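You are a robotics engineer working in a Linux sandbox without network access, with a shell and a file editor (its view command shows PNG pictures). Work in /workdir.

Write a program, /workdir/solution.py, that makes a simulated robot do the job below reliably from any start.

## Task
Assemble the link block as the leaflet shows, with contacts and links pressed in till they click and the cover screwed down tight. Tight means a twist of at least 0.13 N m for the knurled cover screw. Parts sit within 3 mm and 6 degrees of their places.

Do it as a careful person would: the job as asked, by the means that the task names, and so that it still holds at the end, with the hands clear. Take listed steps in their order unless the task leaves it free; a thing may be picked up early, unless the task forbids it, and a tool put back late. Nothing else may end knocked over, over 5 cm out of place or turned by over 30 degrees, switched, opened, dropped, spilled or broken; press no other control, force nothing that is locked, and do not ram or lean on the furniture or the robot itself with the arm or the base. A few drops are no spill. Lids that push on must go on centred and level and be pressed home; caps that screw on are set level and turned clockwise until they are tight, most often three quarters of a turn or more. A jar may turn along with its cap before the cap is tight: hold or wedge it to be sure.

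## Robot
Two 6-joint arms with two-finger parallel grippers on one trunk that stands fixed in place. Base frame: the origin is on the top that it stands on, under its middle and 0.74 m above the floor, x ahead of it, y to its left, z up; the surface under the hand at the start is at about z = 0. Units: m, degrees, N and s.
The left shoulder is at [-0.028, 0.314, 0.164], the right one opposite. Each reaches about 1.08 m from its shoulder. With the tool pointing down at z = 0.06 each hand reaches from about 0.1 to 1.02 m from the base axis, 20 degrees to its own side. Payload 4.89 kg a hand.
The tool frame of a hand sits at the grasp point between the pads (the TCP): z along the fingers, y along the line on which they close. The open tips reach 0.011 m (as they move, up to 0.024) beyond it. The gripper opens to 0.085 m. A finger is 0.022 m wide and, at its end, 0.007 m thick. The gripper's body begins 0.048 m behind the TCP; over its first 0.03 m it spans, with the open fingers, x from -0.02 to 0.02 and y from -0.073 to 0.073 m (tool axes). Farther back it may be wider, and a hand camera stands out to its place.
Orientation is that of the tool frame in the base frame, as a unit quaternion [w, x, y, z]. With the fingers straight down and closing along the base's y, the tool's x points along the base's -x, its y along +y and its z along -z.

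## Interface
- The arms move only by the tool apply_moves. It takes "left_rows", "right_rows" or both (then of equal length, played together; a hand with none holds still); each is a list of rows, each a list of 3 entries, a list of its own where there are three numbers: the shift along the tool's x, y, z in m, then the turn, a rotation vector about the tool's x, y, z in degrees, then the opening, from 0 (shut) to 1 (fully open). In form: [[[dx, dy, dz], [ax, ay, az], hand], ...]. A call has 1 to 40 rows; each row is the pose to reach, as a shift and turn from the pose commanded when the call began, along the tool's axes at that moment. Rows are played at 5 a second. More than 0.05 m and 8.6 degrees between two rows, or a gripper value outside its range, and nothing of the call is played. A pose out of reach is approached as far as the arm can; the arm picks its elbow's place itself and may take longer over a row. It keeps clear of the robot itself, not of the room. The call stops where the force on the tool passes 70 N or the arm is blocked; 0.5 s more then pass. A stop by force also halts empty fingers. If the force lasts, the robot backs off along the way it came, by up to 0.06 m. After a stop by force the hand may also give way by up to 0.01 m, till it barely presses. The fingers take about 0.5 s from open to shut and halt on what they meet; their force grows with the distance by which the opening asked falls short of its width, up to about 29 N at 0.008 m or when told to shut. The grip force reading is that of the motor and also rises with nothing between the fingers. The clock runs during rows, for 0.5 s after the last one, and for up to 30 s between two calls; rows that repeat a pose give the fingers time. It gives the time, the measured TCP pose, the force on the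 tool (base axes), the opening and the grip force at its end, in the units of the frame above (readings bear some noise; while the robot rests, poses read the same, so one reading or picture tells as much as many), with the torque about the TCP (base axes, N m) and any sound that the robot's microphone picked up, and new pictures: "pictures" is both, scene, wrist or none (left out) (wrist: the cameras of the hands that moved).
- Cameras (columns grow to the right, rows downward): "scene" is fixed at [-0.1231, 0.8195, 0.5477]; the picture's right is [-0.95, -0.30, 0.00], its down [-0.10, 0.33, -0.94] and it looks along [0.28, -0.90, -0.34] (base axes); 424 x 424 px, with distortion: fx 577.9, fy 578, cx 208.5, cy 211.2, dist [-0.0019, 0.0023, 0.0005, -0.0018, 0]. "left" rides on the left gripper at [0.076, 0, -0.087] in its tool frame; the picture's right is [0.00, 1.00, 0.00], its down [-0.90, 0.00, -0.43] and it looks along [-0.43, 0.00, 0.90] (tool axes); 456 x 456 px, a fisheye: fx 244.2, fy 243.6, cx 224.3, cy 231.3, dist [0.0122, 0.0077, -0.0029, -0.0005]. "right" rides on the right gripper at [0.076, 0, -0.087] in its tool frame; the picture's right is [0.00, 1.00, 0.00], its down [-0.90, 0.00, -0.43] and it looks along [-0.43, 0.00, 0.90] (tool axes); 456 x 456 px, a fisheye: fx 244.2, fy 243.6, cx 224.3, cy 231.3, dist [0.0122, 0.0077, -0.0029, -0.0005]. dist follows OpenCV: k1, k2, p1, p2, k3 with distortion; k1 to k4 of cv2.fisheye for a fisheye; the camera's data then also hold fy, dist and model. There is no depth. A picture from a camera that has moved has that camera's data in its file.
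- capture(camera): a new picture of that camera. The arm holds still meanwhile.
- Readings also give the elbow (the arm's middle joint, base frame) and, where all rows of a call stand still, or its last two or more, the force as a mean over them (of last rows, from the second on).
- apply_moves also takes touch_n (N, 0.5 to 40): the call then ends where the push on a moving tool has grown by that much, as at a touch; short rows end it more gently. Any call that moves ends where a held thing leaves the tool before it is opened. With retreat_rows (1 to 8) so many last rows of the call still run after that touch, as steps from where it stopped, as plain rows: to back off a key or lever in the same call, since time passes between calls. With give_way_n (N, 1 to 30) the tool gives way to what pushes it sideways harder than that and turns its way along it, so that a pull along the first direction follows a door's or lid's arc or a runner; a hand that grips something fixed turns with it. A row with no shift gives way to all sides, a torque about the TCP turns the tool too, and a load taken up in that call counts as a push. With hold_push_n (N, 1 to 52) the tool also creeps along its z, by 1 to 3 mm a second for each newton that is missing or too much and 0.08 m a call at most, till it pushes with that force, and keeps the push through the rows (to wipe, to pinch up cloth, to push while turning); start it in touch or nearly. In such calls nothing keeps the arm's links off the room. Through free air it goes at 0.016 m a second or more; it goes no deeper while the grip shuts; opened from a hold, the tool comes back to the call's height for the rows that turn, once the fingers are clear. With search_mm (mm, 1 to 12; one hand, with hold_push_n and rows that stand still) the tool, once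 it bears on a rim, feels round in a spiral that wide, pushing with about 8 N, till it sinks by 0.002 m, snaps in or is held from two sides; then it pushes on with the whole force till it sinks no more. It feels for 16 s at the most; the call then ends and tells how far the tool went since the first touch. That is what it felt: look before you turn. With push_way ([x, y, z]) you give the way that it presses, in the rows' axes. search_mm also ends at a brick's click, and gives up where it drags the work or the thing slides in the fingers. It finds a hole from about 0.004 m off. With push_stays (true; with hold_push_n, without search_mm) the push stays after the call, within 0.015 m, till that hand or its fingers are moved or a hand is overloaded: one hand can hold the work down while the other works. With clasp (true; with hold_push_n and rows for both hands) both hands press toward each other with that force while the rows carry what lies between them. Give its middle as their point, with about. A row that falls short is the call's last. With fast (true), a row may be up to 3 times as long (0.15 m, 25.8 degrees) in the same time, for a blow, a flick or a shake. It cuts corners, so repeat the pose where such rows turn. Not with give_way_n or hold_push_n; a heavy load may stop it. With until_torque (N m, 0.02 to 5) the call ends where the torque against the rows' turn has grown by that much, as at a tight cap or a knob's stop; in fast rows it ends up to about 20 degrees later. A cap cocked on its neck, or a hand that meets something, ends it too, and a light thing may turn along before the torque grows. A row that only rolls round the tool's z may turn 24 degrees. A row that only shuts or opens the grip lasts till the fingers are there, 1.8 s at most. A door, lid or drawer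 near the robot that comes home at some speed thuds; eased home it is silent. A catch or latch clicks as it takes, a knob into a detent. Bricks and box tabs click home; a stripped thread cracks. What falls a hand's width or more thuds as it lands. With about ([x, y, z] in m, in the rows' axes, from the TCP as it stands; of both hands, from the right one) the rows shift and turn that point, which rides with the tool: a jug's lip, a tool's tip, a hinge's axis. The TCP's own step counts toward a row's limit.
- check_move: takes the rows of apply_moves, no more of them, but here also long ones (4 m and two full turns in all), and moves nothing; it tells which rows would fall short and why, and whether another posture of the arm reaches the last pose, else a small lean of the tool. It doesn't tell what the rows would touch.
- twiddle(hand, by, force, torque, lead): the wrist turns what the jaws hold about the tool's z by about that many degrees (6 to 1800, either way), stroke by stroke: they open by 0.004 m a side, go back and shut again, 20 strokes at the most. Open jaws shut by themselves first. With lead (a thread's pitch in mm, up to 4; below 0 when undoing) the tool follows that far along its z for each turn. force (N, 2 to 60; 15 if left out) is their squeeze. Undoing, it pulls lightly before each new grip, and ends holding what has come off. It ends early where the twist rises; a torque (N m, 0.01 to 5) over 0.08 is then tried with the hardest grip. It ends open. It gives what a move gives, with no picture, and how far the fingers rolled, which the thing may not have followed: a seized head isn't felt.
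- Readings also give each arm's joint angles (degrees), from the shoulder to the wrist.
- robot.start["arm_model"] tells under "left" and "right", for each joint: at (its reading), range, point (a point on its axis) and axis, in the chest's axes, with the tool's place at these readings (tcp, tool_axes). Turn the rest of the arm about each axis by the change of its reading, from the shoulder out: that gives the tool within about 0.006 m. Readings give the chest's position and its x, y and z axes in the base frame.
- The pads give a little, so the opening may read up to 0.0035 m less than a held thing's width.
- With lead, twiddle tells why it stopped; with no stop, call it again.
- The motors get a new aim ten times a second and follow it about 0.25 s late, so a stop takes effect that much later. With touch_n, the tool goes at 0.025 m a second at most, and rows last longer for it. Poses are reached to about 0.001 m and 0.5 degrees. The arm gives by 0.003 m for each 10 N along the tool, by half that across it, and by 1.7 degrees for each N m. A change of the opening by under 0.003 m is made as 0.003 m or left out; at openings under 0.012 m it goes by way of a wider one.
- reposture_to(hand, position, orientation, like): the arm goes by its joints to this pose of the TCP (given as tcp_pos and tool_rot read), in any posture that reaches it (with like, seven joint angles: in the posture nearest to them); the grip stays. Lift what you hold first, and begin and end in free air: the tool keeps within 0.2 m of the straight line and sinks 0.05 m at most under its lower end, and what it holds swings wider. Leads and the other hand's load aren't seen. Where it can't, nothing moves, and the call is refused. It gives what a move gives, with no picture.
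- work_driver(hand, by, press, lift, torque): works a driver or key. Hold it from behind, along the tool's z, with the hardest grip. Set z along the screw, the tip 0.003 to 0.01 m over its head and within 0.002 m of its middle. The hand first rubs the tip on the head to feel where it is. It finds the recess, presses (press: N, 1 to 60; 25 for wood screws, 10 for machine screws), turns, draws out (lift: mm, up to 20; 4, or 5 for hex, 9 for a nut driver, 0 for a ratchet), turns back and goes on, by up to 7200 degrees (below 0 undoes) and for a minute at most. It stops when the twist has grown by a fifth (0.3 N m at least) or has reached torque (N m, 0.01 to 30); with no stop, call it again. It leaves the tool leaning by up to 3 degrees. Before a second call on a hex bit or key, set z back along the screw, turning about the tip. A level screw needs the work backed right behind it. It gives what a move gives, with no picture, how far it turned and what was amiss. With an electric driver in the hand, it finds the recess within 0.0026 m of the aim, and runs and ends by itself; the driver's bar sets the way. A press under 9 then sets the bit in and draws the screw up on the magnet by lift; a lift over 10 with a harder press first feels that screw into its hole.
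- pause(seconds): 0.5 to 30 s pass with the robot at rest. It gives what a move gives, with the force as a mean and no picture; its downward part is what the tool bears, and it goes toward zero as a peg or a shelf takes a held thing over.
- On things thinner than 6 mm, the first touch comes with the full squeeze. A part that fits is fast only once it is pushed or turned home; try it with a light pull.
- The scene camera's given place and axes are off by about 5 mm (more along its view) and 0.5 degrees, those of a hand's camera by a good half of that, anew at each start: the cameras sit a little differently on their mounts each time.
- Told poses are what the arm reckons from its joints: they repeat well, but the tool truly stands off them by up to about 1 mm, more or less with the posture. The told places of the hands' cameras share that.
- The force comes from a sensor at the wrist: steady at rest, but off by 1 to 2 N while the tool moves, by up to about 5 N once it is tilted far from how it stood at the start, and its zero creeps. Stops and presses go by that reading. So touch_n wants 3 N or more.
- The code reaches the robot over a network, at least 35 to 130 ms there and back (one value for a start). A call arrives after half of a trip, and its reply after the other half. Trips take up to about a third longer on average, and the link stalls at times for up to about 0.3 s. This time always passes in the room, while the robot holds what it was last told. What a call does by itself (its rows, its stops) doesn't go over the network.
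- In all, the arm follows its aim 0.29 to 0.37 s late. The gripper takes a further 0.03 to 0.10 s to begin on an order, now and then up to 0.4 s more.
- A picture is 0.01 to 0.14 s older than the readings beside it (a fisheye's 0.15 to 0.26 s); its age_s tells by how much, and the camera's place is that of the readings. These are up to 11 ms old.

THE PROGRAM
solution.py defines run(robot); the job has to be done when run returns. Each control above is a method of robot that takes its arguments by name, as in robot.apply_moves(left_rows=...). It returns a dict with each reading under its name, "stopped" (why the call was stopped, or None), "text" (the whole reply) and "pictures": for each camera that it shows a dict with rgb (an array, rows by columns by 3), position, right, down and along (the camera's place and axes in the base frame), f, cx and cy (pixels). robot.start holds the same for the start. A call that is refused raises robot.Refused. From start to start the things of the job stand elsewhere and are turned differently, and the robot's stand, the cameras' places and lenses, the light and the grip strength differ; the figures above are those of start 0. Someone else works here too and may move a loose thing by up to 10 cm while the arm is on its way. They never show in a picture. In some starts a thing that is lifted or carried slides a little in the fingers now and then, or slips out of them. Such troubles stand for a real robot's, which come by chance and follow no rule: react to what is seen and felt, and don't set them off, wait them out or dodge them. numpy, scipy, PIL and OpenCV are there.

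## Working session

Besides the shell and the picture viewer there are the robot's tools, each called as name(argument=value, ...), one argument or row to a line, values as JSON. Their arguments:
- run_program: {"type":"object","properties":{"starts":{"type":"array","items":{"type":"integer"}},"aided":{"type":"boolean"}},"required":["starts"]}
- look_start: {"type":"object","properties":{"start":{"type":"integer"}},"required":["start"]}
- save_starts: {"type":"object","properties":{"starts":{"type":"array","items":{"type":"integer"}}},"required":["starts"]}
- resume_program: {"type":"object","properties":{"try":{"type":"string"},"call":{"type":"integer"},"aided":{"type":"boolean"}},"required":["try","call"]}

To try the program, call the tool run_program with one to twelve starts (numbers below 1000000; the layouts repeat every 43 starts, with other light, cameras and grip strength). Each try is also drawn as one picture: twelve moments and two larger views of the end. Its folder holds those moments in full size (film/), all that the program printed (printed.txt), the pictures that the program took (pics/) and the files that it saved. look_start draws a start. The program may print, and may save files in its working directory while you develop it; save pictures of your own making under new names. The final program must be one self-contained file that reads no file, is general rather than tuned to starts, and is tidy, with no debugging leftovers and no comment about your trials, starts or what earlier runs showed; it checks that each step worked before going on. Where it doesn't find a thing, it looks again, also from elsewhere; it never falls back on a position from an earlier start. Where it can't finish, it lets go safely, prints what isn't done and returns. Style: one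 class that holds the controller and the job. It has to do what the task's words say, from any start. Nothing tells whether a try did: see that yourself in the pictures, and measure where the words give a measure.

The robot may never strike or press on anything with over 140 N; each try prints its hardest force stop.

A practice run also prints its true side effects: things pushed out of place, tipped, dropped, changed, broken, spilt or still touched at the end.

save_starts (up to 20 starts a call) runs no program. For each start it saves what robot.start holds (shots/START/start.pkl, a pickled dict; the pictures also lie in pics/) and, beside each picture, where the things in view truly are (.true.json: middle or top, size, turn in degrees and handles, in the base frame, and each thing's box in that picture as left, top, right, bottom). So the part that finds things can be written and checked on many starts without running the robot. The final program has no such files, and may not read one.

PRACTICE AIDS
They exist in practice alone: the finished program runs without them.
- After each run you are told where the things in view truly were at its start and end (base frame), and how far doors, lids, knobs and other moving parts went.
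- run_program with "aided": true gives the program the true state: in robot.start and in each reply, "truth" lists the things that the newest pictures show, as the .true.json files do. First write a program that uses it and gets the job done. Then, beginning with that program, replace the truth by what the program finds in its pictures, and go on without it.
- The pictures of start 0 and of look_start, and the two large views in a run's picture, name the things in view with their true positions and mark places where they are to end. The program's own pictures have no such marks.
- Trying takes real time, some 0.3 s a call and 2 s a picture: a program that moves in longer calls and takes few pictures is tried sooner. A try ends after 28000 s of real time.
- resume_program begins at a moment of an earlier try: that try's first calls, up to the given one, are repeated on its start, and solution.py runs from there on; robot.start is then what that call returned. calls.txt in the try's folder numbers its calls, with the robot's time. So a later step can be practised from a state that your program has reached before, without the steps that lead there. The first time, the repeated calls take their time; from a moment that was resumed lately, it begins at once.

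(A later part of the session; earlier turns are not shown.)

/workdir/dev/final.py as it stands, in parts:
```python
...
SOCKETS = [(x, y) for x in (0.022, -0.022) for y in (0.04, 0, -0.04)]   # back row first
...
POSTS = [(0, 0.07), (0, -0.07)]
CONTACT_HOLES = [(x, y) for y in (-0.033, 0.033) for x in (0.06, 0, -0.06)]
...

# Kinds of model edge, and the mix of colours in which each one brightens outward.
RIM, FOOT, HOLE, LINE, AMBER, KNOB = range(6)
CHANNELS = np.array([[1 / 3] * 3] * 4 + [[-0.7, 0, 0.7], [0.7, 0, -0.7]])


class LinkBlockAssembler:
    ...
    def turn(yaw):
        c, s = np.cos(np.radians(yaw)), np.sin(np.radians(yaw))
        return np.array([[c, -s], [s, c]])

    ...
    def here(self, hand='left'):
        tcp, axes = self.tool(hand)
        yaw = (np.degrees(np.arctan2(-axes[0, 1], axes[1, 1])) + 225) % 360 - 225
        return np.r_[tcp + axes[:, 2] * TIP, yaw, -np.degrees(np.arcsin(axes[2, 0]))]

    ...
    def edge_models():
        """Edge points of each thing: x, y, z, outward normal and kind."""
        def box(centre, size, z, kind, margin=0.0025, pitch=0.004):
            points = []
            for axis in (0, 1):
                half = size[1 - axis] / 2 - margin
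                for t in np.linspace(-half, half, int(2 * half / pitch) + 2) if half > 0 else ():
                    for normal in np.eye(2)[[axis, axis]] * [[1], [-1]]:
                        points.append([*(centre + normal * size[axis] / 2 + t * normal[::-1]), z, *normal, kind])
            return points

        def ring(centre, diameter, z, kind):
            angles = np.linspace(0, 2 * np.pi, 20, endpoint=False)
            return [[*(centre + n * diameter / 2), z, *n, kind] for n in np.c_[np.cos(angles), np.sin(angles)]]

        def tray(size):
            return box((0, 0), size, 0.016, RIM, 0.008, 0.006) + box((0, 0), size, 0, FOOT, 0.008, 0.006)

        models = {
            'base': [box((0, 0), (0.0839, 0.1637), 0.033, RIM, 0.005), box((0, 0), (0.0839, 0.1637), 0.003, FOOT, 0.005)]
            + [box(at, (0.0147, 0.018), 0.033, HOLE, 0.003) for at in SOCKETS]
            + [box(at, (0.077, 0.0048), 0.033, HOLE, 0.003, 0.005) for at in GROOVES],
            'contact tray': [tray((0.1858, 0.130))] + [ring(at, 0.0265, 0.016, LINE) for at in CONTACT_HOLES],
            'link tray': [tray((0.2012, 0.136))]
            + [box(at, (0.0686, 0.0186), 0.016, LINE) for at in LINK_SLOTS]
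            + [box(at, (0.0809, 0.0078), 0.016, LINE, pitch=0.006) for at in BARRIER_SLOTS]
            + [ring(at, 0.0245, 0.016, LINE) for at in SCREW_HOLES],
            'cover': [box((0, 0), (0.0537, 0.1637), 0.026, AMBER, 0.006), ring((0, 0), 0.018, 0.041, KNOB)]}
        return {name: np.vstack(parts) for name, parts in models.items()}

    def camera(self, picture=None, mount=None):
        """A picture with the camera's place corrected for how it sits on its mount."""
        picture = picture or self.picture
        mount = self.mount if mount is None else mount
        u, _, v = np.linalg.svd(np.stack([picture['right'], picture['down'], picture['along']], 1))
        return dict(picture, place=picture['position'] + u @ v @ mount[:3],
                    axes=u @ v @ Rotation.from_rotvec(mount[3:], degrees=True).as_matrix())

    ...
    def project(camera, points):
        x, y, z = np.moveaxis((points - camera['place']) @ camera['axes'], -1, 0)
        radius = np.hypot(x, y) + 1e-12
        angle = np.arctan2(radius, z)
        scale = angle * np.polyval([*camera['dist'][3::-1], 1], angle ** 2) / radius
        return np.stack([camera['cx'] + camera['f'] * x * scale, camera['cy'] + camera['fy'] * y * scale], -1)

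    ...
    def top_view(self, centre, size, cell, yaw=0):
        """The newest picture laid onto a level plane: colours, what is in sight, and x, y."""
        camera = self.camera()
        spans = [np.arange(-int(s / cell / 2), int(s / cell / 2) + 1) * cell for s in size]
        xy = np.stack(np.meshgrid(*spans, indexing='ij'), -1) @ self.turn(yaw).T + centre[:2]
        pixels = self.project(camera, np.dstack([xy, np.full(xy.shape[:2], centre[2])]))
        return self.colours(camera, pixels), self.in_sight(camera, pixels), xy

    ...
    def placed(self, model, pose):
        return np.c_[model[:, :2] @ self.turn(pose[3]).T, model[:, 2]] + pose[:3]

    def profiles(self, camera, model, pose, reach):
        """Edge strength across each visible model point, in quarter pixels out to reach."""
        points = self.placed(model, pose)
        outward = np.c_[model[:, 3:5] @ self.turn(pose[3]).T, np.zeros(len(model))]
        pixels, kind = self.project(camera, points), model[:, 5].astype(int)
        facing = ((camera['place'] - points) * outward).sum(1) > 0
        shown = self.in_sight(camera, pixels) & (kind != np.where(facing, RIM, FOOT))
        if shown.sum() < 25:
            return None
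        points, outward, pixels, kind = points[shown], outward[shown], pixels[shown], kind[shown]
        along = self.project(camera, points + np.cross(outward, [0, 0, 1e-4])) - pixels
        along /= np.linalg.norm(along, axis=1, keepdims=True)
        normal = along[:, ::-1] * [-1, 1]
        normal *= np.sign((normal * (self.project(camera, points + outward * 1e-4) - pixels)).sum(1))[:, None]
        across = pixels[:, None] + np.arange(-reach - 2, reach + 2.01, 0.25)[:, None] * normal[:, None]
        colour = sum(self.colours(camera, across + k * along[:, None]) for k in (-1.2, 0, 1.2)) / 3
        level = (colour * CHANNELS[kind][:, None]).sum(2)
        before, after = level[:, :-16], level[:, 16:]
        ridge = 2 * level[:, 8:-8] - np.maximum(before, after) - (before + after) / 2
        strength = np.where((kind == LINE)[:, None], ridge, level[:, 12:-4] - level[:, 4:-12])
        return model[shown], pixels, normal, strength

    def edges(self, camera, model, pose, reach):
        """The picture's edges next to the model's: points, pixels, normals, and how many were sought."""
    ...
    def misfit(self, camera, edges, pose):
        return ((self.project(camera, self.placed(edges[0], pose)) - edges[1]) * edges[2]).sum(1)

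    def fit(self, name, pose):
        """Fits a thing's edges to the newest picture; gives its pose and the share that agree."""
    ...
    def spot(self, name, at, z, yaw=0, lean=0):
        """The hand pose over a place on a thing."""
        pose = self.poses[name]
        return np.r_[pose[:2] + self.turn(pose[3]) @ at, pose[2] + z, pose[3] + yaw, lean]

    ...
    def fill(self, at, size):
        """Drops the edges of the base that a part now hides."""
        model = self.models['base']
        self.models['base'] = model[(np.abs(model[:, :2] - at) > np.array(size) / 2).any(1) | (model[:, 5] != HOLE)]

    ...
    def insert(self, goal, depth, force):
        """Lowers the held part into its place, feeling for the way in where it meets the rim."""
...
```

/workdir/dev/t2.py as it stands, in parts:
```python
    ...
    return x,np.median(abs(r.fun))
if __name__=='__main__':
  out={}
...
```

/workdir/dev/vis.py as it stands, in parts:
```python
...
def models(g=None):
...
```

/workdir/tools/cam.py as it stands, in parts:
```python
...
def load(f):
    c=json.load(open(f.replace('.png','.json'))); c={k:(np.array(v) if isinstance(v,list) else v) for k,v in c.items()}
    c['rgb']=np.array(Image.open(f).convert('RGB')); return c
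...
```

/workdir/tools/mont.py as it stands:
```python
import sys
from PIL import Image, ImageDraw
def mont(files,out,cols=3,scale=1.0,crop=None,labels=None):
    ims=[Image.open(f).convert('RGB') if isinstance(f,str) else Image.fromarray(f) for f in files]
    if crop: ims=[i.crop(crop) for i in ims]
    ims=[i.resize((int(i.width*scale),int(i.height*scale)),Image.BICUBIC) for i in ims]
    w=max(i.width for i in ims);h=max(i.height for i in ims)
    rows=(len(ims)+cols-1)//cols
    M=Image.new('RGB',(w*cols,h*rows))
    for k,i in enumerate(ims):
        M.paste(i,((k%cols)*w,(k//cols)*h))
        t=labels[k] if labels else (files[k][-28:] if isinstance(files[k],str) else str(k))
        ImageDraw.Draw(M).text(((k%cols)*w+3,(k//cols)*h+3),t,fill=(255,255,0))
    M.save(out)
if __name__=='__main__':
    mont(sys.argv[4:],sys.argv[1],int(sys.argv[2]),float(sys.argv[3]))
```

```bash
cd /workdir && grep -n "fit_barrier" runs/020_start2/log.txt | head -1; awk '/fit_barrier/{f=1} /fit_cover/{f=0} f' runs/020_start2/log.txt | cut -c1-220 | tail -45
```

```text
256:#193 t374.9 move<take<fit_barrier [ 319.5 -399.6   70.4] F [0.8 0.1 0. ] o 0.0147 0.1  
#199 t386.0 move<travel<hover [ 344.  -230.7  109.9] F [0.6 0.1 0. ] o 0.0027 22.8  
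      held white phase barrier [-0.1 -0.3 10.9] yaw -99. tilt 0.
   >> confirm base [ 0.342  -0.2507 -0.0001 -9.0407] 0.7464
#200 t387.6 move<insert<fit_barrier [ 344.9 -231.2   69.8] F [ 0.8 -0.2  0.3] o 0.0027 22.9  
#201 t389.2 feel<lower<insert [ 345.3 -230.9   63.9] F [0.9 0.  0.8] o 0.0027 22.8 {'touch_n': 5} ["stopped in row 5 (left hand): TOUCH"]
#202 t397.3 insert<fit_barrier<g [ 344.9 -229.7   58.1] F [0.5 0.5 1.1] o 0.0027 23. {'hold_push_n': 9, 'search_mm': 5, 'push_way': [0.00382902359898226, -0.0023094111001694573, 0.9999900025493502]} ['the left tool went 
   >> insert [-0.0002  0.0012  0.0012 -0.0207 -0.9228] 0.
#203 t399.1 fingers<fit_barrier<g [ 344.9 -230.    58.8] F [0.2 0.8 2.9] o 0.0072 0.1  ['heard: pop']
#204 t400.5 move<rise<fit_barrier [ 344.8 -230.    90. ] F [ 0.7  0.2 -0.5] o 0.0081 0.1  ['heard: snap, snap']
#205 t403.8 move<press<fit_barrier [ 345.5 -231.2   78.6] F [0.7 0.1 0.1] o 0. 22.1  
#206 t406.3 feel<lower<press [ 345.3 -231.6   66.8] F [ 0.7 -0.1  1.5] o 0. 18.1 {'touch_n': 5} ["stopped in row 9 (left hand): TOUCH"]
   >> press -0.0001 1.
#207 t407.7 move<press<fit_barrier [ 345.3 -231.4   79. ] F [ 1.2 -0.1 -0.6] o 0. 22.9  
#208 check left hand would fall short: row 5 (row 5: joint 3 at its end (1 is at the shoulder); short by 0.039 m and 0.0 
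#209 check every row is in reach
#210 t409.4 move<rise<travel [ 345.1 -231.5  124.8] F [ 1.4 -0.3 -0.3] o 0.0147 0.1  
#211 t412.8 move<travel<hover [ 314.8 -441.6  125. ] F [1.  0.6 0.4] o 0.0147 0.1  
#212 t414.5 move<travel<hover [ 314.8 -441.4   70.1] F [ 0.4 -0.3  0.6] o 0.0147 0.1  
   >> confirm link tray [ 0.2644 -0.4392  0.0001 -7.0688] 0.9685
#213 t415.7 move<take<fit_barrier [ 314.8 -441.4   70.2] F [ 0.3 -0.4  0.6] o 0.0147 0.1  
#214 t418.5 feel<lower<take [ 314.  -441.4   38.1] F [0.5 0.2 1. ] o 0.0147 0.1 {'touch_n': 8} 
#215 t419.8 fingers<take<fit_barrier [ 314.  -441.1   38.1] F [0.7 1.5 1.1] o 0.0033 23.  
#216 t422.0 feel<take<fit_barrier [ 313.9 -441.4   57.3] F [ 0.6  0.2 -0.1] o 0.0027 22.4 {'touch_n': 15} 
#217 t423.7 move<rise<take [ 313.9 -441.7  124.4] F [ 0.3  0.2 -0.2] o 0.0027 23.  
#218 t425.5 move<travel<hover [ 338.4 -270.3  124.6] F [ 0.8 -0.2  0.1] o 0.0027 22.4  
#219 t427.0 move<travel<hover [ 338.7 -270.7  110. ] F [0.6 0.2 0.2] o 0.0027 23.5  
      held white phase barrier [ 0.9 -0.1 11. ] yaw -99. tilt 0.
   >> confirm base [ 0.3423 -0.2504 -0.0003 -8.9272] 0.6184
#220 t428.6 move<insert<fit_barrier [ 339.4 -270.2   69.4] F [0.2 0.3 0.8] o 0.0027 23.4  
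#221 t430.2 feel<lower<insert [ 338.9 -270.4   64.3] F [-0.1  0.3  1.1] o 0.0027 22.6 {'touch_n': 5} ["stopped in row 5 (left hand): TOUCH"]
#222 t439.7 insert<fit_barrier<g [ 337.1 -269.1   58.7] F [ 1.4 -0.1  1. ] o 0.0027 23.1 {'hold_push_n': 9, 'search_mm': 5, 'push_way': [0.2117444165904739, 0.0030730509834363366, 0.977320243523285]} ['the left tool went
   >> insert [-0.0021  0.0011  0.002   0.5313  0.9907] 0.
#223 t440.9 fingers<fit_barrier<g [ 337.2 -269.    59.4] F [0.9 0.  2.7] o 0.0027 6.7  ['heard: pop, snap']
#224 t442.2 move<rise<fit_barrier [ 337.2 -268.6   90.1] F [ 0.9  0.2 -0.5] o 0.0027 6.6  ['heard: snap']
#225 t446.4 move<press<fit_barrier [ 339.2 -270.5   84.6] F [-0.9  3.5 11.8] o 0.0168 28.2  ['heard: pop, pop']
#226 t447.7 feel<lower<press [ 339.4 -270.6   84.8] F [0.2 0.1 0.5] o 0.0168 27.8 {'touch_n': 5} ["stopped in row 3 (left hand): TOUCH"]
   >> press 0.0181 0.
#227 t448.8 move<press<fit_barrier [ 339.2 -270.5   84.6] F [ 0.2  0.2 11.2] o 0.0168 28.2  
#228 t450.4 move<rise<travel [ 338.6 -269.7  123.7] F [ 1.1  0.  -1.2] o 0.0345 0.  
#229 t454.3 move<travel<find [ 360.6 -200.3  228.8] F [ 0.8  0.4 -0.5] o 0.0345 0.  
#230 t456.3 move<travel<hover [ 267.4 -234.6  124.1] F [ 1.3  0.3 -0.2] o 0.0345 0.1  
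#231 t457.8 move<travel<hover [ 267.4 -235.    89.5] F [0.8 0.4 0.3] o 0.0345 0.  
   >> confirm cover [ 0.23   -0.239   0.0001  4.6526] 0.959
#232 t459.4 move<travel<hover [ 229.9 -238.1   69.2] F [ 1.1  0.  -0.1] o 0.0345 0.1  
   >> confirm cover [ 0.2298 -0.2392  0.0001  4.6207] 0.9079
```

```bash
cd /workdir && for s in 4 5 6 7 8 9 10; do echo "== $s"; grep -h ">> confirm base" runs/020_start$s/log.txt | sed 's/.*\[//; s/\]//' | awk '{printf "(%.1f %.1f %.1f|%.2f) ", $1*1000,$2*1000,$4,$5} END{print ""}'; grep -h ">> press" runs/020_start$s/log.txt | awk '{printf "%.1f/%d ", $3*1000,$4} END{print ""}';  grep -h ">> contact" runs/020_start$s/log.txt | tr -d '[]' | awk '{printf "(%.2f %.1f %.1f) ", $6,$7*1000,$8*1000} END{print ""}'; grep -h "search_mm" runs/020_start$s/log.txt | awk '{printf "%s ", $3} END{print ""}'; grep -h "cover in hand" runs/020_start$s/log.txt;  grep -h "heard.*pop" runs/020_start$s/log.txt | awk '{printf "%s %s ", $1,$3} END{print ""}'; done
```

```text
== 4
(371.0 -252.8 2.4|0.66) (371.8 -251.7 2.4|0.78) (371.7 -251.3 2.4|0.75) (371.4 -252.4 2.5|0.88) (371.1 -251.3 2.6|0.82) (371.2 -251.4 2.6|0.81) (371.2 -253.2 2.7|0.54) (371.2 -252.0 2.6|0.65) (369.8 -250.6 1.7|0.74) (371.0 -251.2 0.3|0.70) (371.1 -250.8 -0.1|0.64) (370.6 -251.1 0.5|0.56) (370.4 -253.3 0.8|0.77) (371.5 -250.8 0.4|0.63) (369.7 -250.2 0.5|0.00) 
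1.2/1 -0.8/1 -0.3/1 0.1/1 -0.3/1 -0.2/1 0.3/1 0.7/1 0.8/1 0.1/1 0.3/1 -0.0/1 
(0.81 0.3 0.3) (0.80 0.3 0.0) (0.85 0.3 0.3) (0.81 0.3 0.0) (0.80 0.3 0.0) (0.79 0.3 0.0) 
insert<fit_contact<g insert<fit_contact<g insert<fit_link<g insert<fit_link<g insert<fit_link<g insert<fit_barrier<g insert<fit_barrier<g insert<fit_cover<g insert<fit_screw<g 
   >> cover in hand [ 0.37   -0.2503  0.0659  0.0527] 0. [ 0.3706 -0.2507  0.0949  0.3438  0.1146]
#202 insert<fit_barrier<g #203 fingers<fit_barrier<g #222 insert<fit_barrier<g #223 fingers<fit_barrier<g 
== 5
(339.5 -238.7 8.7|0.66) (340.0 -237.7 8.6|0.78) (340.5 -237.4 8.8|0.83) (339.7 -238.5 8.7|0.78) (340.0 -238.0 8.8|0.86) (339.9 -237.7 8.8|0.88) (340.1 -238.4 8.9|0.52) (339.4 -236.3 9.3|0.64) (339.8 -237.2 9.3|0.74) (339.4 -236.5 9.0|0.69) (340.2 -236.2 9.1|0.53) (338.8 -235.3 9.0|0.54) (338.0 -238.4 9.0|0.83) (338.9 -235.4 9.0|0.57) (338.3 -234.2 8.9|0.00) 
1.6/1 0.5/1 0.1/1 1.2/1 0.5/1 0.4/1 1.5/1 1.0/1 1.2/1 0.0/1 1.1/1 0.5/1 
(0.66 0.0 0.3) (0.53 0.3 0.0) (0.33 0.3 -2.4) (0.65 0.3 0.0) (0.56 0.9 -0.9) (0.45 2.4 -0.9) 
insert<fit_contact<g insert<fit_contact<g insert<fit_contact<g insert<fit_contact<g insert<fit_link<g insert<fit_link<g insert<fit_barrier<g insert<fit_barrier<g insert<fit_cover<g insert<fit_screw<g 
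   >> cover in hand [ 0.338  -0.2338  0.0673  8.8628] 0.9796 [ 0.3387 -0.2354  0.0963  8.9467 -0.1053]
#218 insert<fit_barrier<g #219 fingers<fit_barrier<g #238 insert<fit_barrier<g #239 fingers<fit_barrier<g 
== 6
(364.4 -249.5 0.2|0.59) (365.1 -248.3 -0.1|0.64) (364.8 -248.3 0.0|0.67) (364.4 -249.5 -0.1|0.75) (364.3 -248.6 0.3|0.75) (364.5 -248.3 0.2|0.79) (364.1 -248.9 0.0|0.40) (364.0 -249.2 -0.2|0.57) (364.3 -247.9 -0.2|0.61) (364.9 -248.4 -0.3|0.72) (365.0 -248.5 -0.1|0.63) (364.2 -247.7 -0.3|0.57) (363.4 -250.4 -0.4|0.80) (363.6 -247.2 -1.3|0.44) (363.3 -221.0 -0.1|0.00) 
2.1/1 0.1/1 0.9/1 1.0/1 0.8/1 0.7/1 1.9/1 1.9/1 1.6/1 0.7/1 0.5/1 0.9/1 
(0.68 0.3 0.0) (0.66 0.3 -0.6) (0.59 -0.3 -0.6) (0.64 0.3 -0.6) (0.53 0.3 -1.2) (0.60 0.9 -0.9) 
insert<fit_contact<g insert<fit_contact<g insert<fit_contact<g insert<fit_link<g insert<fit_barrier<g insert<fit_barrier<g insert<fit_screw<g 
   >> cover in hand [ 0.3633 -0.2489  0.0663 -0.3421] 0. [ 0.3643 -0.2478  0.0953 -0.3438 -0.    ]
#202 insert<fit_barrier<g #203 fingers<fit_barrier<g #221 insert<fit_barrier<g #222 fingers<fit_barrier<g 
== 7
(359.6 -238.1 -10.4|0.72) (360.4 -237.0 -10.3|0.68) (360.8 -237.0 -10.3|0.79) (360.2 -238.5 -10.4|0.89) (360.4 -237.2 -10.2|0.81) (360.4 -237.2 -10.2|0.87) (359.9 -239.2 -10.1|0.47) (359.8 -237.8 -10.0|0.70) (359.6 -234.6 -10.2|0.77) (360.0 -235.3 -10.2|0.76) (361.1 -235.2 -10.4|0.62) (360.0 -235.0 -10.2|0.60) (358.1 -237.9 -10.2|0.90) (359.9 -235.0 -10.3|0.47) (359.0 -234.3 -9.9|0.00) 
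1.6/1 0.2/1 -0.3/1 0.9/1 0.2/1 0.2/1 1.0/1 1.1/1 0.7/1 0.3/1 0.7/1 0.3/1 
(0.68 0.0 0.3) (0.74 0.0 0.0) (0.69 0.0 0.3) (0.79 0.0 0.3) (0.78 0.0 0.0) (0.70 0.3 0.0) 
insert<fit_contact<g insert<fit_contact<g insert<fit_contact<g insert<fit_link<g insert<fit_link<g insert<fit_barrier<g insert<fit_barrier<g insert<fit_cover<g insert<fit_screw<g 
   >> cover in hand [  0.359   -0.2343   0.0652 -10.2355] 1. [  0.3595  -0.2354   0.0942 -10.5544  -0.2071]
#209 insert<fit_barrier<g #229 insert<fit_barrier<g #230 fingers<fit_barrier<g 
== 8
(376.8 -236.8 10.0|0.76) (375.8 -235.5 11.0|0.81) (375.1 -236.9 10.8|0.74) (375.0 -235.7 11.1|0.81) (375.2 -235.8 11.1|0.86) (375.1 -237.8 11.1|0.49) (375.0 -236.2 11.1|0.64) (375.3 -235.9 11.1|0.70) (376.2 -235.6 10.9|0.69) (376.4 -235.2 11.1|0.63) (375.7 -234.9 11.2|0.61) (375.3 -237.9 11.4|0.76) (375.8 -234.4 11.0|0.55) (375.0 -234.9 11.1|0.00) 
1.3/1 0.8/1 1.4/1 0.4/1 0.8/1 1.7/1 1.3/1 1.0/1 1.3/1 0.9/1 1.3/1 
(0.85 0.0 0.3) (0.81 0.0 0.0) (0.86 0.0 0.0) (0.87 0.3 0.0) (0.87 0.0 0.0) (0.86 0.0 0.0) 
insert<fit_contact<g insert<fit_contact<g insert<fit_contact<g insert<fit_link<g insert<fit_link<g insert<fit_barrier<g insert<fit_barrier<g insert<fit_cover<g insert<fit_screw<g 
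   >> cover in hand [ 0.3752 -0.2362  0.0653 11.3339] 0. [ 0.3756 -0.2352  0.0943 11.3641  0.1027]
#192 insert<fit_barrier<g #193 fingers<fit_barrier<g #212 fingers<fit_barrier<g 
== 9
(324.9 -237.0 6.4|0.57) (325.4 -235.8 6.4|0.71) (324.8 -235.7 6.6|0.82) (324.5 -236.8 6.6|0.80) (324.5 -235.9 6.6|0.70) (324.6 -236.0 6.7|0.87) (324.7 -237.1 6.8|0.43) (324.5 -234.8 6.7|0.68) (324.5 -235.1 6.7|0.66) (325.9 -235.5 6.7|0.77) (326.1 -235.6 6.7|0.55) (325.6 -235.4 6.9|0.65) (324.9 -238.3 6.6|0.89) (326.0 -234.6 6.6|0.49) (324.4 -234.3 6.7|0.00) 
0.6/1 -1.2/1 -0.6/1 -0.1/1 -0.5/1 -0.8/1 0.6/1 0.2/1 0.3/1 -0.7/1 -0.7/1 -0.3/1 
(0.71 0.0 0.3) (0.64 0.0 0.3) (0.68 0.3 0.3) (0.75 0.3 0.3) (0.75 0.3 0.3) (0.68 0.3 0.3) 
insert<fit_contact<g insert<fit_contact<g insert<fit_link<g insert<fit_barrier<g insert<fit_cover<g insert<fit_screw<g 
   >> cover in hand [ 0.3261 -0.2344  0.0675  6.7218] 0. [ 0.3261 -0.2354  0.0965  7.1098  0.    ]
#202 fingers<fit_barrier<g #221 insert<fit_barrier<g 
== 10
(378.6 -238.9 18.7|0.68) (378.1 -237.9 18.6|0.82) (378.0 -237.5 18.6|0.81) (378.3 -239.1 18.7|0.88) (378.0 -237.6 18.9|0.84) (377.6 -237.8 18.8|0.83) (378.6 -240.1 18.7|0.55) (378.2 -238.5 18.7|0.62) (377.8 -237.6 18.7|0.66) (379.4 -237.1 18.6|0.69) (380.1 -235.9 19.0|0.47) (380.2 -234.1 15.3|0.67) (380.4 -234.1 15.4|0.68) (380.3 -237.5 15.2|0.87) (381.0 -234.0 14.9|0.72) (378.6 -235.0 15.2|0.00) 
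0.2/1 0.5/1 0.7/1 0.6/1 0.8/1 0.4/1 1.2/1 1.4/1 0.4/1 21.9/0 0.8/0 
(0.79 0.0 0.6) (0.71 0.0 0.3) (0.74 0.0 0.6) (0.77 0.0 0.0) (0.76 0.0 0.3) (0.73 0.0 0.0) 
insert<fit_contact<g insert<fit_contact<g insert<fit_contact<g insert<fit_contact<g insert<fit_contact<g insert<fit_link<g insert<fit_link<g insert<fit_link<g insert<fit_barrier<g insert<fit_barrier<g insert<fit_screw<g 
   >> cover in hand [ 0.38   -0.2359  0.0695 16.1205] 0. [ 0.3807 -0.2352  0.0985 15.5155 -0.1754]
#198 insert<fit_barrier<g #199 fingers<fit_barrier<g #219 insert<fit_barrier<g #220 fingers<fit_barrier<g #222 move<press<fit_barrier 
```

```bash
cd /workdir && cat > dev/lib.py <<'E'
import sys, pickle, glob, importlib, numpy as np, cv2
sys.path[:0]=['/workdir/tools','/workdir/dev']
from mont import mont
import final
from final import *
np.set_printoptions(precision=2,suppress=True,linewidth=200)
class R:
    def __init__(s,r): s.start=r
def job(p):
    j=final.LinkBlockAssembler(R(p['r'])); j.picture=p['pic']; j.mount=p['mount']; j.grey=p['grey']; j.level=p['level']; j.poses={k:v.copy() for k,v in p['poses'].items()}; return j
def pics(run): 
    out=[]
    for f in sorted(glob.glob(f'/workdir/runs/{run}/p_*.pkl')):
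        p=pickle.load(open(f,'rb')); p['n']=int(f[-7:-4]); out.append(p)
    return out
def one(run,n):
    p=pickle.load(open(f'/workdir/runs/{run}/p_{n:03d}.pkl','rb')); p['n']=n; return p
def th(p,n): return [t for t in p['r']['truth'] if n in t['name'] and t['centre'][1]<0.07]
E
python3 - <<'E'
import sys; sys.path.insert(0,'/workdir/dev')
from lib import *
P=pics('020_start2')
for p in P: 
    j=job(p); print(p['n'],(j.here()*[1e3,1e3,1e3,1,1]).round(0).astype(int).tolist(),end='; ')
print([ (t['name'],t['centre'],t['size']) for t in P[-8]['r']['truth'] if 'base' in t['name'] or 'cover' in t['name']])
E
```

```text
5 [359, -200, 230, 0, 0]; 6 [385, -258, 107, -9, 0]; 8 [295, -245, 108, -189, 0]; 10 [344, -252, 138, -189, 25]; 11 [339, -260, 108, -99, 20]; 12 [373, -257, 108, -9, -20]; 14 [361, -200, 231, 0, 0]; 16 [320, -134, 70, -73, 0]; 17 [297, -63, 60, -30, 0]; 24 [370, -215, 90, -99, 0]; 35 [262, -153, 70, -73, 0]; 36 [240, -80, 60, -45, 0]; 43 [363, -255, 88, -99, 0]; 54 [205, -171, 70, -73, 0]; 55 [182, -95, 60, -93, 0]; 62 [358, -294, 92, -99, 0]; 73 [299, -72, 71, -73, 0]; 74 [277, 0, 60, -51, 0]; 81 [327, -208, 91, -99, 0]; 92 [243, -90, 70, -73, 0]; 93 [220, -18, 60, -63, 0]; 100 [319, -249, 90, -99, 0]; 111 [186, -108, 70, -73, 0]; 112 [164, -36, 60, -36, 0]; 119 [313, -287, 91, -99, 0]; 129 [360, -200, 231, 0, 0]; 130 [311, -399, 124, -97, 10]; 132 [291, -396, 125, -97, 10]; 135 [213, -433, 71, -97, 20]; 142 [348, -212, 101, -99, 20]; 154 [208, -479, 70, -97, 20]; 161 [342, -253, 99, -99, 20]; 173 [218, -387, 70, -97, 20]; 180 [335, -290, 100, -99, 20]; 192 [319, -400, 70, -7, 0]; 199 [344, -231, 110, -9, 0]; 212 [315, -441, 70, -7, 12]; 219 [339, -271, 110, -9, 12]; 229 [361, -200, 229, -1, 0]; 231 [267, -235, 90, 4, 0]; 232 [230, -238, 69, 4, 0]; 238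 [363, -254, 124, -9, 0]; 239 [341, -251, 99, -9, 0]; 247 [282, -486, 70, -97, 20]; 254 [352, -181, 110, -99, 20]; 260 [351, -184, 124, -9, 0]; 273 [336, -493, 70, -97, 20]; 280 [332, -319, 110, -99, 20]; 282 [360, -200, 230, 0, 0]; 283 [340, -80, 279, 0, 0]; 284 [341, -300, 240, 0, 0]; 285 [240, -200, 300, -90, 0]; 286 [241, -250, 130, -90, 0]; 287 [361, -200, 230, 0, 0]; [('blue contact base', [0.342, -0.249, 0.036], [0.168, 0.088, 0.072]), ('amber clear cover', [0.342, -0.249, 0.079], [0.164, 0.054, 0.019]), ('knurled cover screw', [0.353, -0.18, 0.074], [0.02, 0.02, 0.023]), ('knurled cover screw', [0.337, -0.492, 0.018], [0.02, 0.02, 0.023])]
```

```bash
cd /workdir && cat >> dev/lib.py <<'E'
def draw(j,name,pose,s=2,crop=(0,456)):
    cam=j.camera(); m=j.models[name]; im=cv2.resize(cam['rgb'],None,fx=s,fy=s,interpolation=cv2.INTER_CUBIC)
    pts=j.placed(m,pose); px=j.project(cam,pts)
    out=np.c_[m[:,3:5]@j.turn(pose[3]).T,np.zeros(len(m))]; facing=((cam['place']-pts)*out).sum(1)>0
    for q,k,f in zip(px,m[:,5],facing):
        if k==(RIM if f else FOOT): continue
        cv2.circle(im,(int((q[0]+.5)*s*16-8),int((q[1]+.5)*s*16-8)),12,[(255,0,0),(0,255,0),(255,255,0),(255,0,255),(0,255,255),(255,0,0),(255,255,255),(255,128,0)][int(k)%8],-1,cv2.LINE_AA,4)
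    return im[crop[0]*s:crop[1]*s]
E
python3 - <<'E'
import sys; sys.path.insert(0,'/workdir/dev')
from lib import *
ims=[]
for n in (142,219,254,280):
    p=one('020_start2',n); j=job(p); ims.append(draw(j,'base',[0.3412,-0.2508,0,-9],2,(40,400))[:,100:812])
mont(ims,'v/a.png',2,1.0)
E
```

```text
(no output)
```

View /workdir/v/a.png

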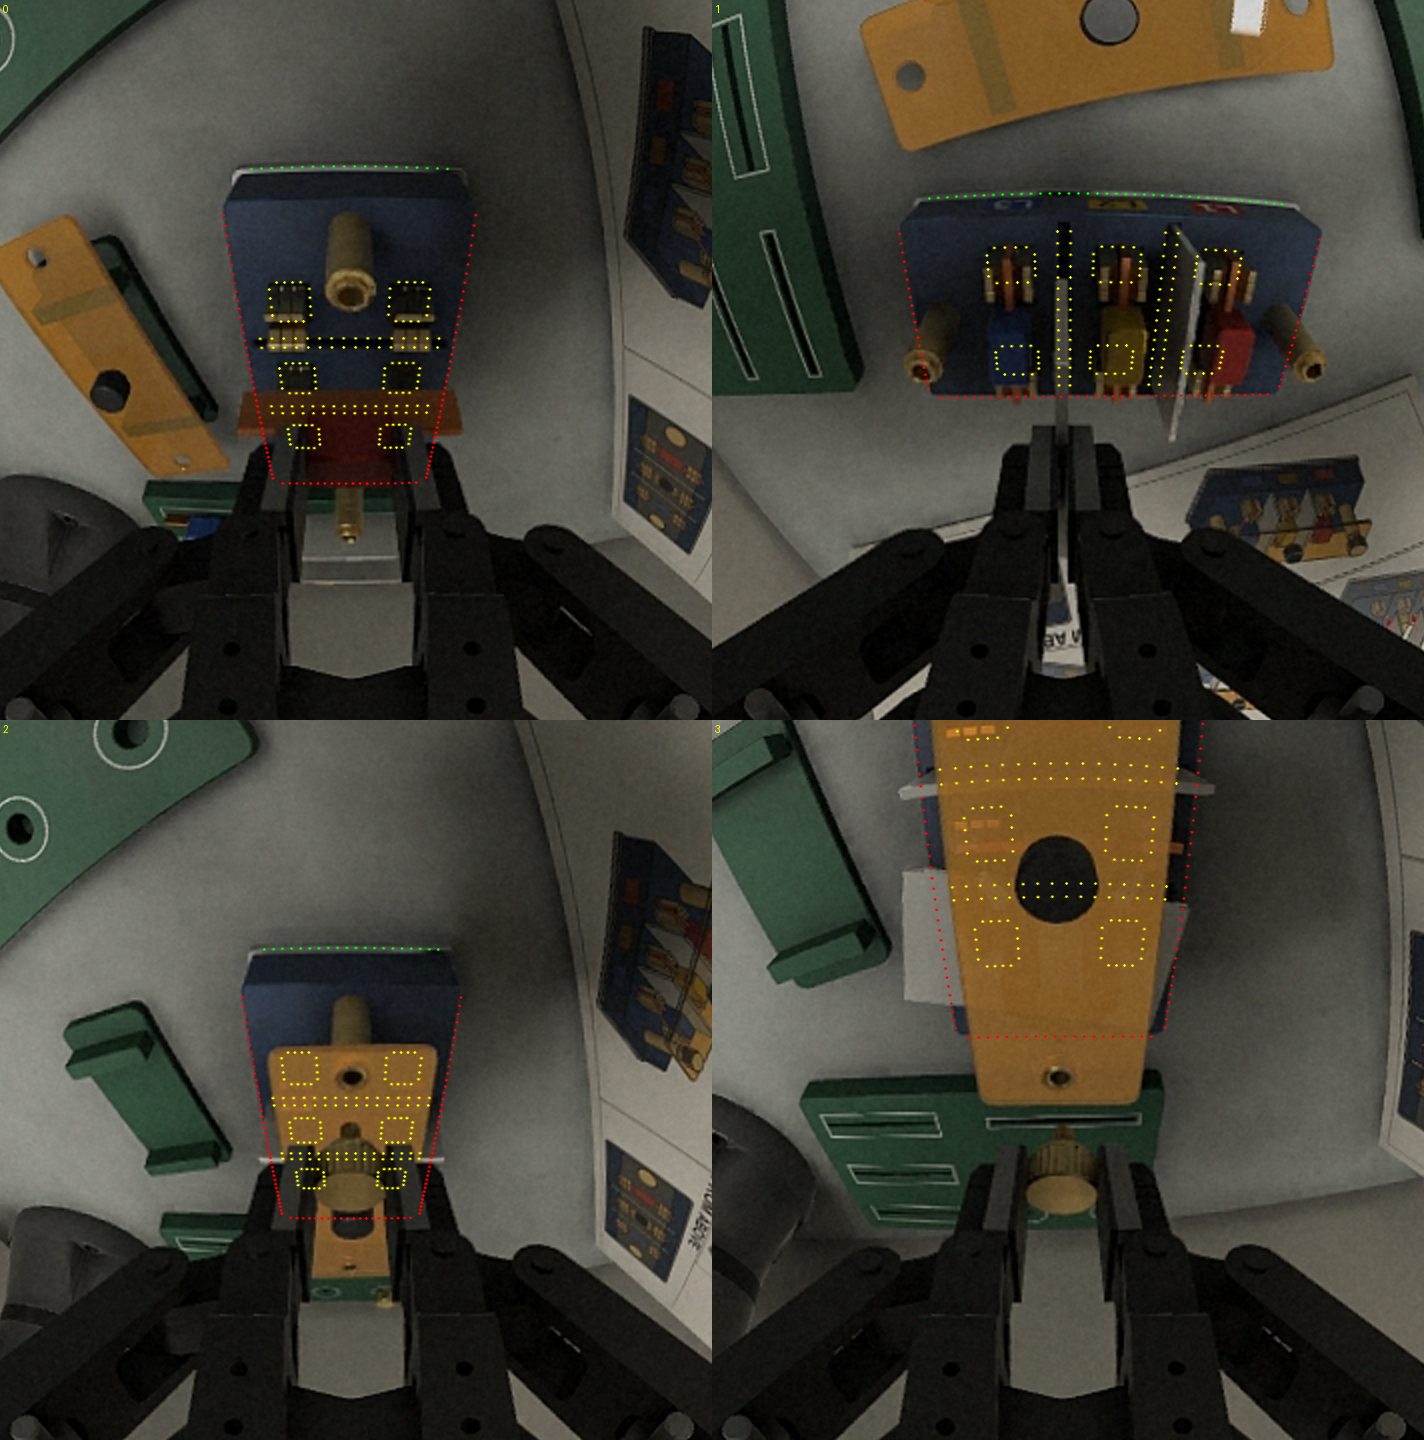

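```bash
cd /workdir && python3 - <<'E'
import sys; sys.path.insert(0,'/workdir/dev')
from lib import *
rows=[]
for s in (2,4,5,6,7,8,9,10):
    P=pics(f'020_start{s}'); ref=P[7]
    for p in P[1:6]+[q for q in P[6:] if abs(job(q).here()[2]-0.09)<0.004 and q['n']<125]:
        j=job(p); j.mount=ref['mount']; j.level=ref['level']
        full=j.models['base']; 
        pose,sh=j.fit('base',p['poses']['base'] if p['n']>12 else ref['poses']['base'])
        cam=j.camera()
        e=j.edges(cam,full,pose,2.5)
        if e is None: continue
        k=e[0][:,5]
        sel=k!=FOOT
        if min(np.abs(e[0][sel,3:5]).sum(0))<15: continue
        es=tuple(a[sel] for a in e[:3])
        pose=least_squares(lambda q:np.r_[j.misfit(cam,es,q),(q[2]-j.level)*2000],pose,loss='cauchy',f_scale=.4,x_scale=[1e-3]*3+[1]).x
        r=j.misfit(cam,e,pose)
        pts=j.placed(e[0],pose); out=np.c_[e[0][:,3:5]@j.turn(pose[3]).T,np.zeros(len(pts))]
        sc=((j.project(cam,pts+out*1e-3)-j.project(cam,pts))*e[2]).sum(1)
        d=cam['place']-pts; obl=(d*out).sum(1)/d[:,2]
        for kind in (RIM,FOOT,HOLE):
            for ax in (0,1):
              for sg in (-1,1):
                m=(k==kind)&(e[0][:,3+ax]==sg)
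                if m.sum()>6: rows.append((s,kind,ax,np.median(obl[m]),np.median(-r[m]/sc[m])))
rows=np.array(rows)
for kind in (RIM,FOOT,HOLE):
    for ax in (0,1):
        m=(rows[:,1]==kind)&(rows[:,2]==ax); o=rows[m]
        print(kind,ax,[(round(a,1),int(((o[:,3]>=a)&(o[:,3]<a+.2)).sum()),round(float(np.median(o[(o[:,3]>=a)&(o[:,3]<a+.2),4])),2)) for a in np.arange(-1,1,.2).tolist() if ((o[:,3]>=a)&(o[:,3]<a+.2)).sum()>2])
p=one('020_start2',254); print(p['pic'].keys())
ims=[]
for s,n,c in ((2,142,(112,205)),(2,254,(140,205)),(2,219,(125,150))):
    p=one(f'020_start{s}',n); a=p['pic']['rgb'][c[0]-0:c[0]+100,c[1]-55:c[1]+95]; ims.append(cv2.resize(np.clip(a*1.6,0,255).astype('uint8'),None,fx=4,fy=4,interpolation=cv2.INTER_CUBIC))
mont(ims,'v/a.png',3,0.8)
E
```

```text
0 0 [(-1.0, 8, -0.09), (-0.6, 12, 0.01), (-0.4, 66, 0.03), (-0.2, 56, 0.02)]
0 1 [(-0.6, 52, 0.01), (-0.4, 26, -0.06), (-0.2, 15, -0.06)]
1 0 [(0.2, 5, -0.37), (0.4, 3, -0.42)]
1 1 [(-0.0, 22, -0.64)]
2 0 [(-0.8, 8, -0.22), (-0.4, 25, 0.06), (-0.2, 59, 0.07), (-0.0, 46, 0.07), (0.2, 14, 0.17), (0.6, 7, -0.37)]
2 1 [(-0.8, 8, -0.9), (-0.6, 11, -0.86), (-0.4, 28, -0.43), (-0.2, 64, 0.02), (-0.0, 14, 0.03), (0.2, 15, -0.11), (0.4, 18, -0.18), (0.6, 4, -0.23)]
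dict_keys(['position', 'right', 'down', 'along', 'f', 'cx', 'cy', 'fy', 'dist', 'model', 'age_s', 'rgb'])
```

View /workdir/v/a.png

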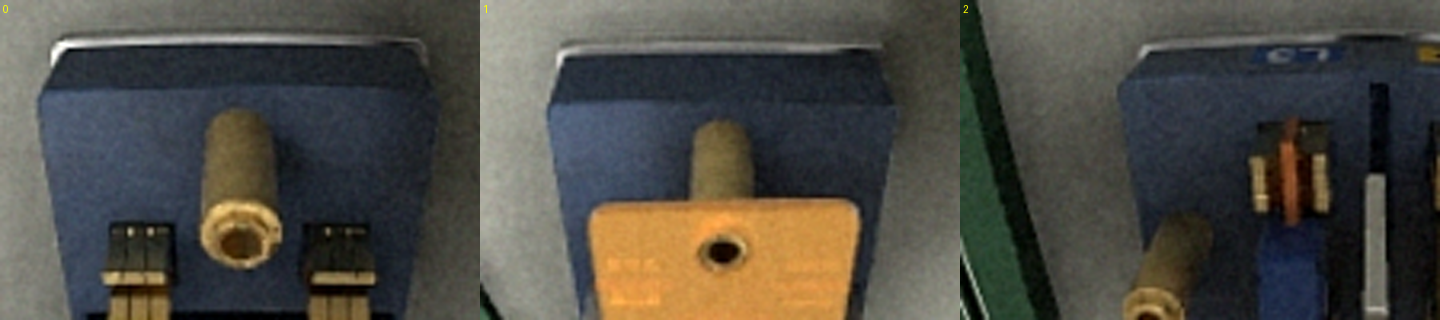

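```bash
cd /workdir && python3 - <<'E'
import sys; sys.path.insert(0,'/workdir/dev')
from lib import *
# average radial / across profiles of candidate features, using a pose fitted without FOOT
ims=[];prof={}
for s in (2,4,5,6,7,8,9,10):
    P=pics(f'020_start{s}'); ref=P[7]
    Q=[q for q in P[6:] if abs(job(q).here()[2]-0.09)<0.004 and q['n']<125]
    for p,at in ((P[1],(0,0.07)),(Q[0],(0,0.07)),(Q[1],(0,0.07)),(Q[2],(0,-0.07))):
        j=job(p); j.mount=ref['mount']; j.level=ref['level']
        m=j.models['base']; j.models['base']=m[m[:,5]!=FOOT]
        pose,sh=j.fit('base',p['poses']['base'] if p['n']>12 else ref['poses']['base']); j.poses['base']=pose
        im,_,_=j.top_view(j.spot('base',at,0.073),(0.024,0.024),0.00015,pose[3])
        im=np.clip(im[::-1,::-1]*150,0,255).astype('uint8').copy(); cv2.circle(im,(80,80),1,(255,0,0),-1); cv2.circle(im,(80,80),int(3/0.15),(0,255,255),1)
        ims.append(im)
ims=[ims[4*i+k] for k in range(4) for i in range(8)]
mont(ims,'v/a.png',8,1.0)
E
```

```text
(no output)
```

View /workdir/v/a.png

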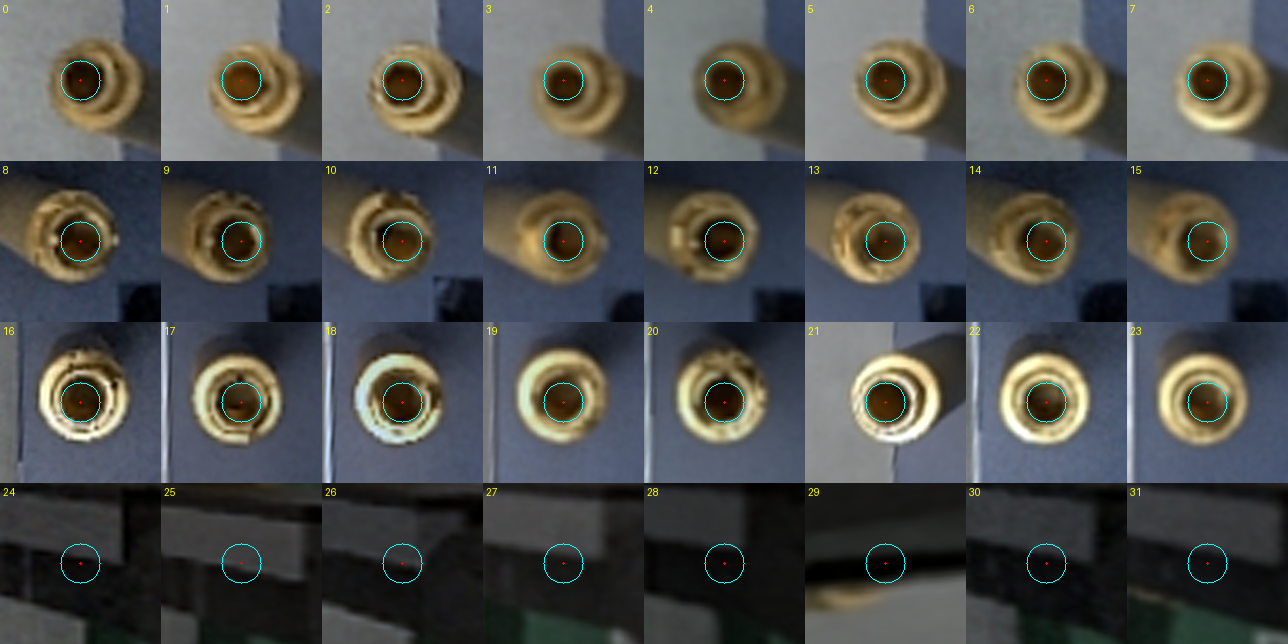

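```bash
cd /workdir && cp dev/final.py dev/final_v1.py && python3 - <<'E'
import re
s=open('dev/final.py').read()
s=s.replace('''# Kinds of model edge, and the mix of colours in which each one brightens outward.
RIM, FOOT, HOLE, LINE, AMBER, KNOB = range(6)
CHANNELS = np.array([[1 / 3] * 3] * 4 + [[-0.7, 0, 0.7], [0.7, 0, -0.7]])
''','''# Kinds of model edge, the mix of colours in which each one brightens outward, and
# whether it shows on a thing's near side (1), its far side (-1) or on both (0).
RIM, BROW, FOOT, HOLE, LINE, WARM_RIM, WARM_FOOT, KNOB = range(8)
CHANNELS = np.array([[0.33] * 3, [-0.6] * 3] + [[0.33] * 3] * 3 + [[-0.7, 0, 0.7]] * 2 + [[0.7, 0, -0.7]])
SIDES = np.array([-1, 1, 1, 0, 0, -1, 1, -1])
''')
s=s.replace("(kind != np.where(facing, RIM, FOOT))","(SIDES[kind] != np.where(facing, -1, 1))")
s=s.replace("""'base': [box((0, 0), (0.0839, 0.1637), 0.033, RIM, 0.005), box((0, 0), (0.0839, 0.1637), 0.003, FOOT, 0.005)]
""","""'base': [box((0, 0), (0.0839, 0.1637), 0.033, kind, 0.005) for kind in (RIM, BROW)]
            + [ring(at, 0.006, 0.073, HOLE) + ring(at, 0.0135, 0.069, WARM_RIM) for at in POSTS]
""")
s=s.replace("""[box((0, 0), (0.0537, 0.1637), 0.026, AMBER, 0.006), ring((0, 0), 0.018, 0.041, KNOB)]}""","""[box((0, 0), (0.0537, 0.1637), z, kind, 0.006) for z, kind in ((0.026, WARM_RIM), (0.022, WARM_FOOT))]
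            + [ring((0, 0), 0.018, 0.041, KNOB)]}""")
open('dev/final.py','w').write(s)
E
cat > dev/t4.py <<'E'
import sys; sys.path.insert(0,'/workdir/dev')
from lib import *
from multiprocessing import Pool
def covered(j):
    b=j.models['base']; c=j.models['cover']+[0,0,0.047,0,0,0]
    return np.vstack([b[np.isin(b[:,5],(RIM,BROW))|((b[:,2]>0.07))],c])
def go(s):
    P=pics(f'020_start{s}'); ref=P[7]; out=[]; filled=0
    for p in P[1:]:
        j=job(p); j.mount=ref['mount']; j.level=ref['level']; h=j.here()
        b=(p['poses'] if p['n']>12 else ref['poses'])['base']; loc=(h[:2]-b[:2])@j.turn(b[3])
        if abs(loc[0])>0.05 or abs(loc[1])>0.08 or h[2]>0.15: continue
        T=th(p,'base')[0]; cov=[t for t in th(p,'cover') if 'amber' in t['name'] and t['centre'][2]>0.07 and t['centre'][2]<0.082]
        cs=[t for t in th(p,'contact') if 'base' not in t['name'] and 'tray' not in t['name']]
        if p['n']<=12: key=f'cal{P.index(p)}'
        else:
            key=f"y{int(round(loc[1]*100))} yaw{int(round((h[3]-b[3])/90))*90} z{int(round(h[2]*100))}"+(' cov' if cov else '')
            if h[2]>0.094 or key.startswith('y0 yaw0'):
                for at in SOCKETS: j.fill(at,(0.02,0.022))
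            if cov: j.models['base']=covered(j)
        pose,sh=j.fit('base',[b[0]+0.002,b[1]-0.003,j.level,b[3]+1])
        out.append((key,np.r_[(pose[:2]-T['centre'][:2])*1e3,(pose[2]-j.level)*1e3,(pose[3]-T['yaw']+45)%90-45,sh]))
    m=np.median([o[1] for o in out],0); m[2:]=0
    return [(k,v-m) for k,v in out]
if __name__=='__main__':
    res=sum(Pool(4).map(go,(2,4,5,6,7,8,9,10)),[]); keys=[]
    for k,_ in res:
        if k not in keys: keys.append(k)
    for k in keys:
        a=np.array([v for kk,v in res if kk==k])
        if len(a)>2: print(f'{k:22s}',len(a),np.median(a,0),'sd',a.std(0)[:4],'min share',a[:,4].min().round(2))
E
sed -i 's/P.index(p)/[q["n"] for q in P].index(p["n"])/; s/key=f.cal{\(.*\)}.$/key="cal%d"%\1/' dev/t4.py; python3 dev/t4.py
```

```text
cal1                   8 [ 0.15 -0.11  0.02 -0.22  0.89] sd [0.22 0.15 0.09 0.34] min share 0.84
cal2                   8 [ 0.24 -0.09 -0.06 -0.27  0.8 ] sd [0.19 0.18 0.12 0.4 ] min share 0.71
cal3                   6 [-0.43  0.01 -0.73 -0.24  0.87] sd [0.31 0.17 0.12 0.45] min share 0.86
cal4                   6 [ 0.18 -0.02 -0.1  -0.2   0.68] sd [0.28 0.23 0.31 0.4 ] min share 0.57
cal5                   6 [ 0.14 -0.03  0.3  -0.2   0.91] sd [0.14 0.14 0.13 0.44] min share 0.87
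y4 yaw-90 z9           16 [-0.04 -0.12 -0.05 -0.    0.66] sd [0.44 0.47 0.51 0.41] min share 0.53
y0 yaw-90 z9           15 [ 0.01 -0.06  0.16 -0.15  0.71] sd [0.34 0.18 0.39 0.26] min share 0.59
y-4 yaw-90 z9          16 [ 0.12 -0.02  0.15 -0.24  0.72] sd [0.27 0.18 0.29 0.21] min share 0.59
y4 yaw-90 z10          8 [-0.14  0.36 -0.52 -0.26  0.56] sd [0.2  0.4  0.32 0.23] min share 0.49
y0 yaw-90 z10          8 [-0.02 -0.37 -0.69 -0.23  0.59] sd [0.33 0.53 0.22 0.2 ] min share 0.5
y-4 yaw-90 z10         8 [ 0.02  0.21 -0.55 -0.22  0.67] sd [0.41 0.27 0.1  0.21] min share 0.61
y2 yaw0 z11            8 [-0.09 -0.24 -0.23 -0.2   0.6 ] sd [2.27 0.54 0.19 0.19] min share 0.51
y-2 yaw0 z11           8 [-0.06  0.03 -0.29 -0.06  0.58] sd [1.6  0.44 0.25 0.25] min share 0.41
y0 yaw0 z12            7 [-2.89  0.96 -0.12  0.21  0.45] sd [0.42 1.45 1.18 0.29] min share 0.32
y0 yaw0 z10            7 [-5.28 -0.24  0.04 -0.1   0.35] sd [2.64 2.65 0.59 0.18] min share 0.25
y7 yaw-90 z11 cov      8 [ 0.01  0.41 -0.44 -0.24  0.86] sd [0.41 0.26 0.25 0.36] min share 0.78
y7 yaw0 z12 cov        6 [ 0.6  -0.08 -0.46 -0.15  0.58] sd [0.44 0.28 0.3  0.31] min share 0.45
y-7 yaw-90 z11 cov     8 [ 0.08  0.44 -0.56 -0.05  0.79] sd [0.57 0.33 0.14 0.22] min share 0.67
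y0 yaw0 z9             3 [-6.58 -0.29 -0.25 -0.04  0.35] sd [0.65 0.76 0.26 0.26] min share 0.29
```

```bash
cd /workdir && python3 - <<'E'
import sys; sys.path.insert(0,'/workdir/dev')
from lib import *
ims=[];lab=[]
for s in (2,5,6,9):
    P=pics(f'020_start{s}'); k=0
    for p in P[7:]:
        j=job(p); h=j.here()
        if p['n']>128 or abs(h[2]-0.07)>0.004 or k>5: continue
        j.poses['contact tray'],_=j.fit('contact tray',j.poses['contact tray'])
        im,_,xy=j.top_view(j.spot('contact tray',CONTACT_HOLES[k],0.044),(0.04,0.04),0.0003); k+=1
        ims.append(np.clip(im*110,0,255).astype('uint8')); lab.append(f"{s} {p['n']}")
mont(ims,'v/a.png',6,1.5,labels=lab)
E
```

```text
(no output)
```

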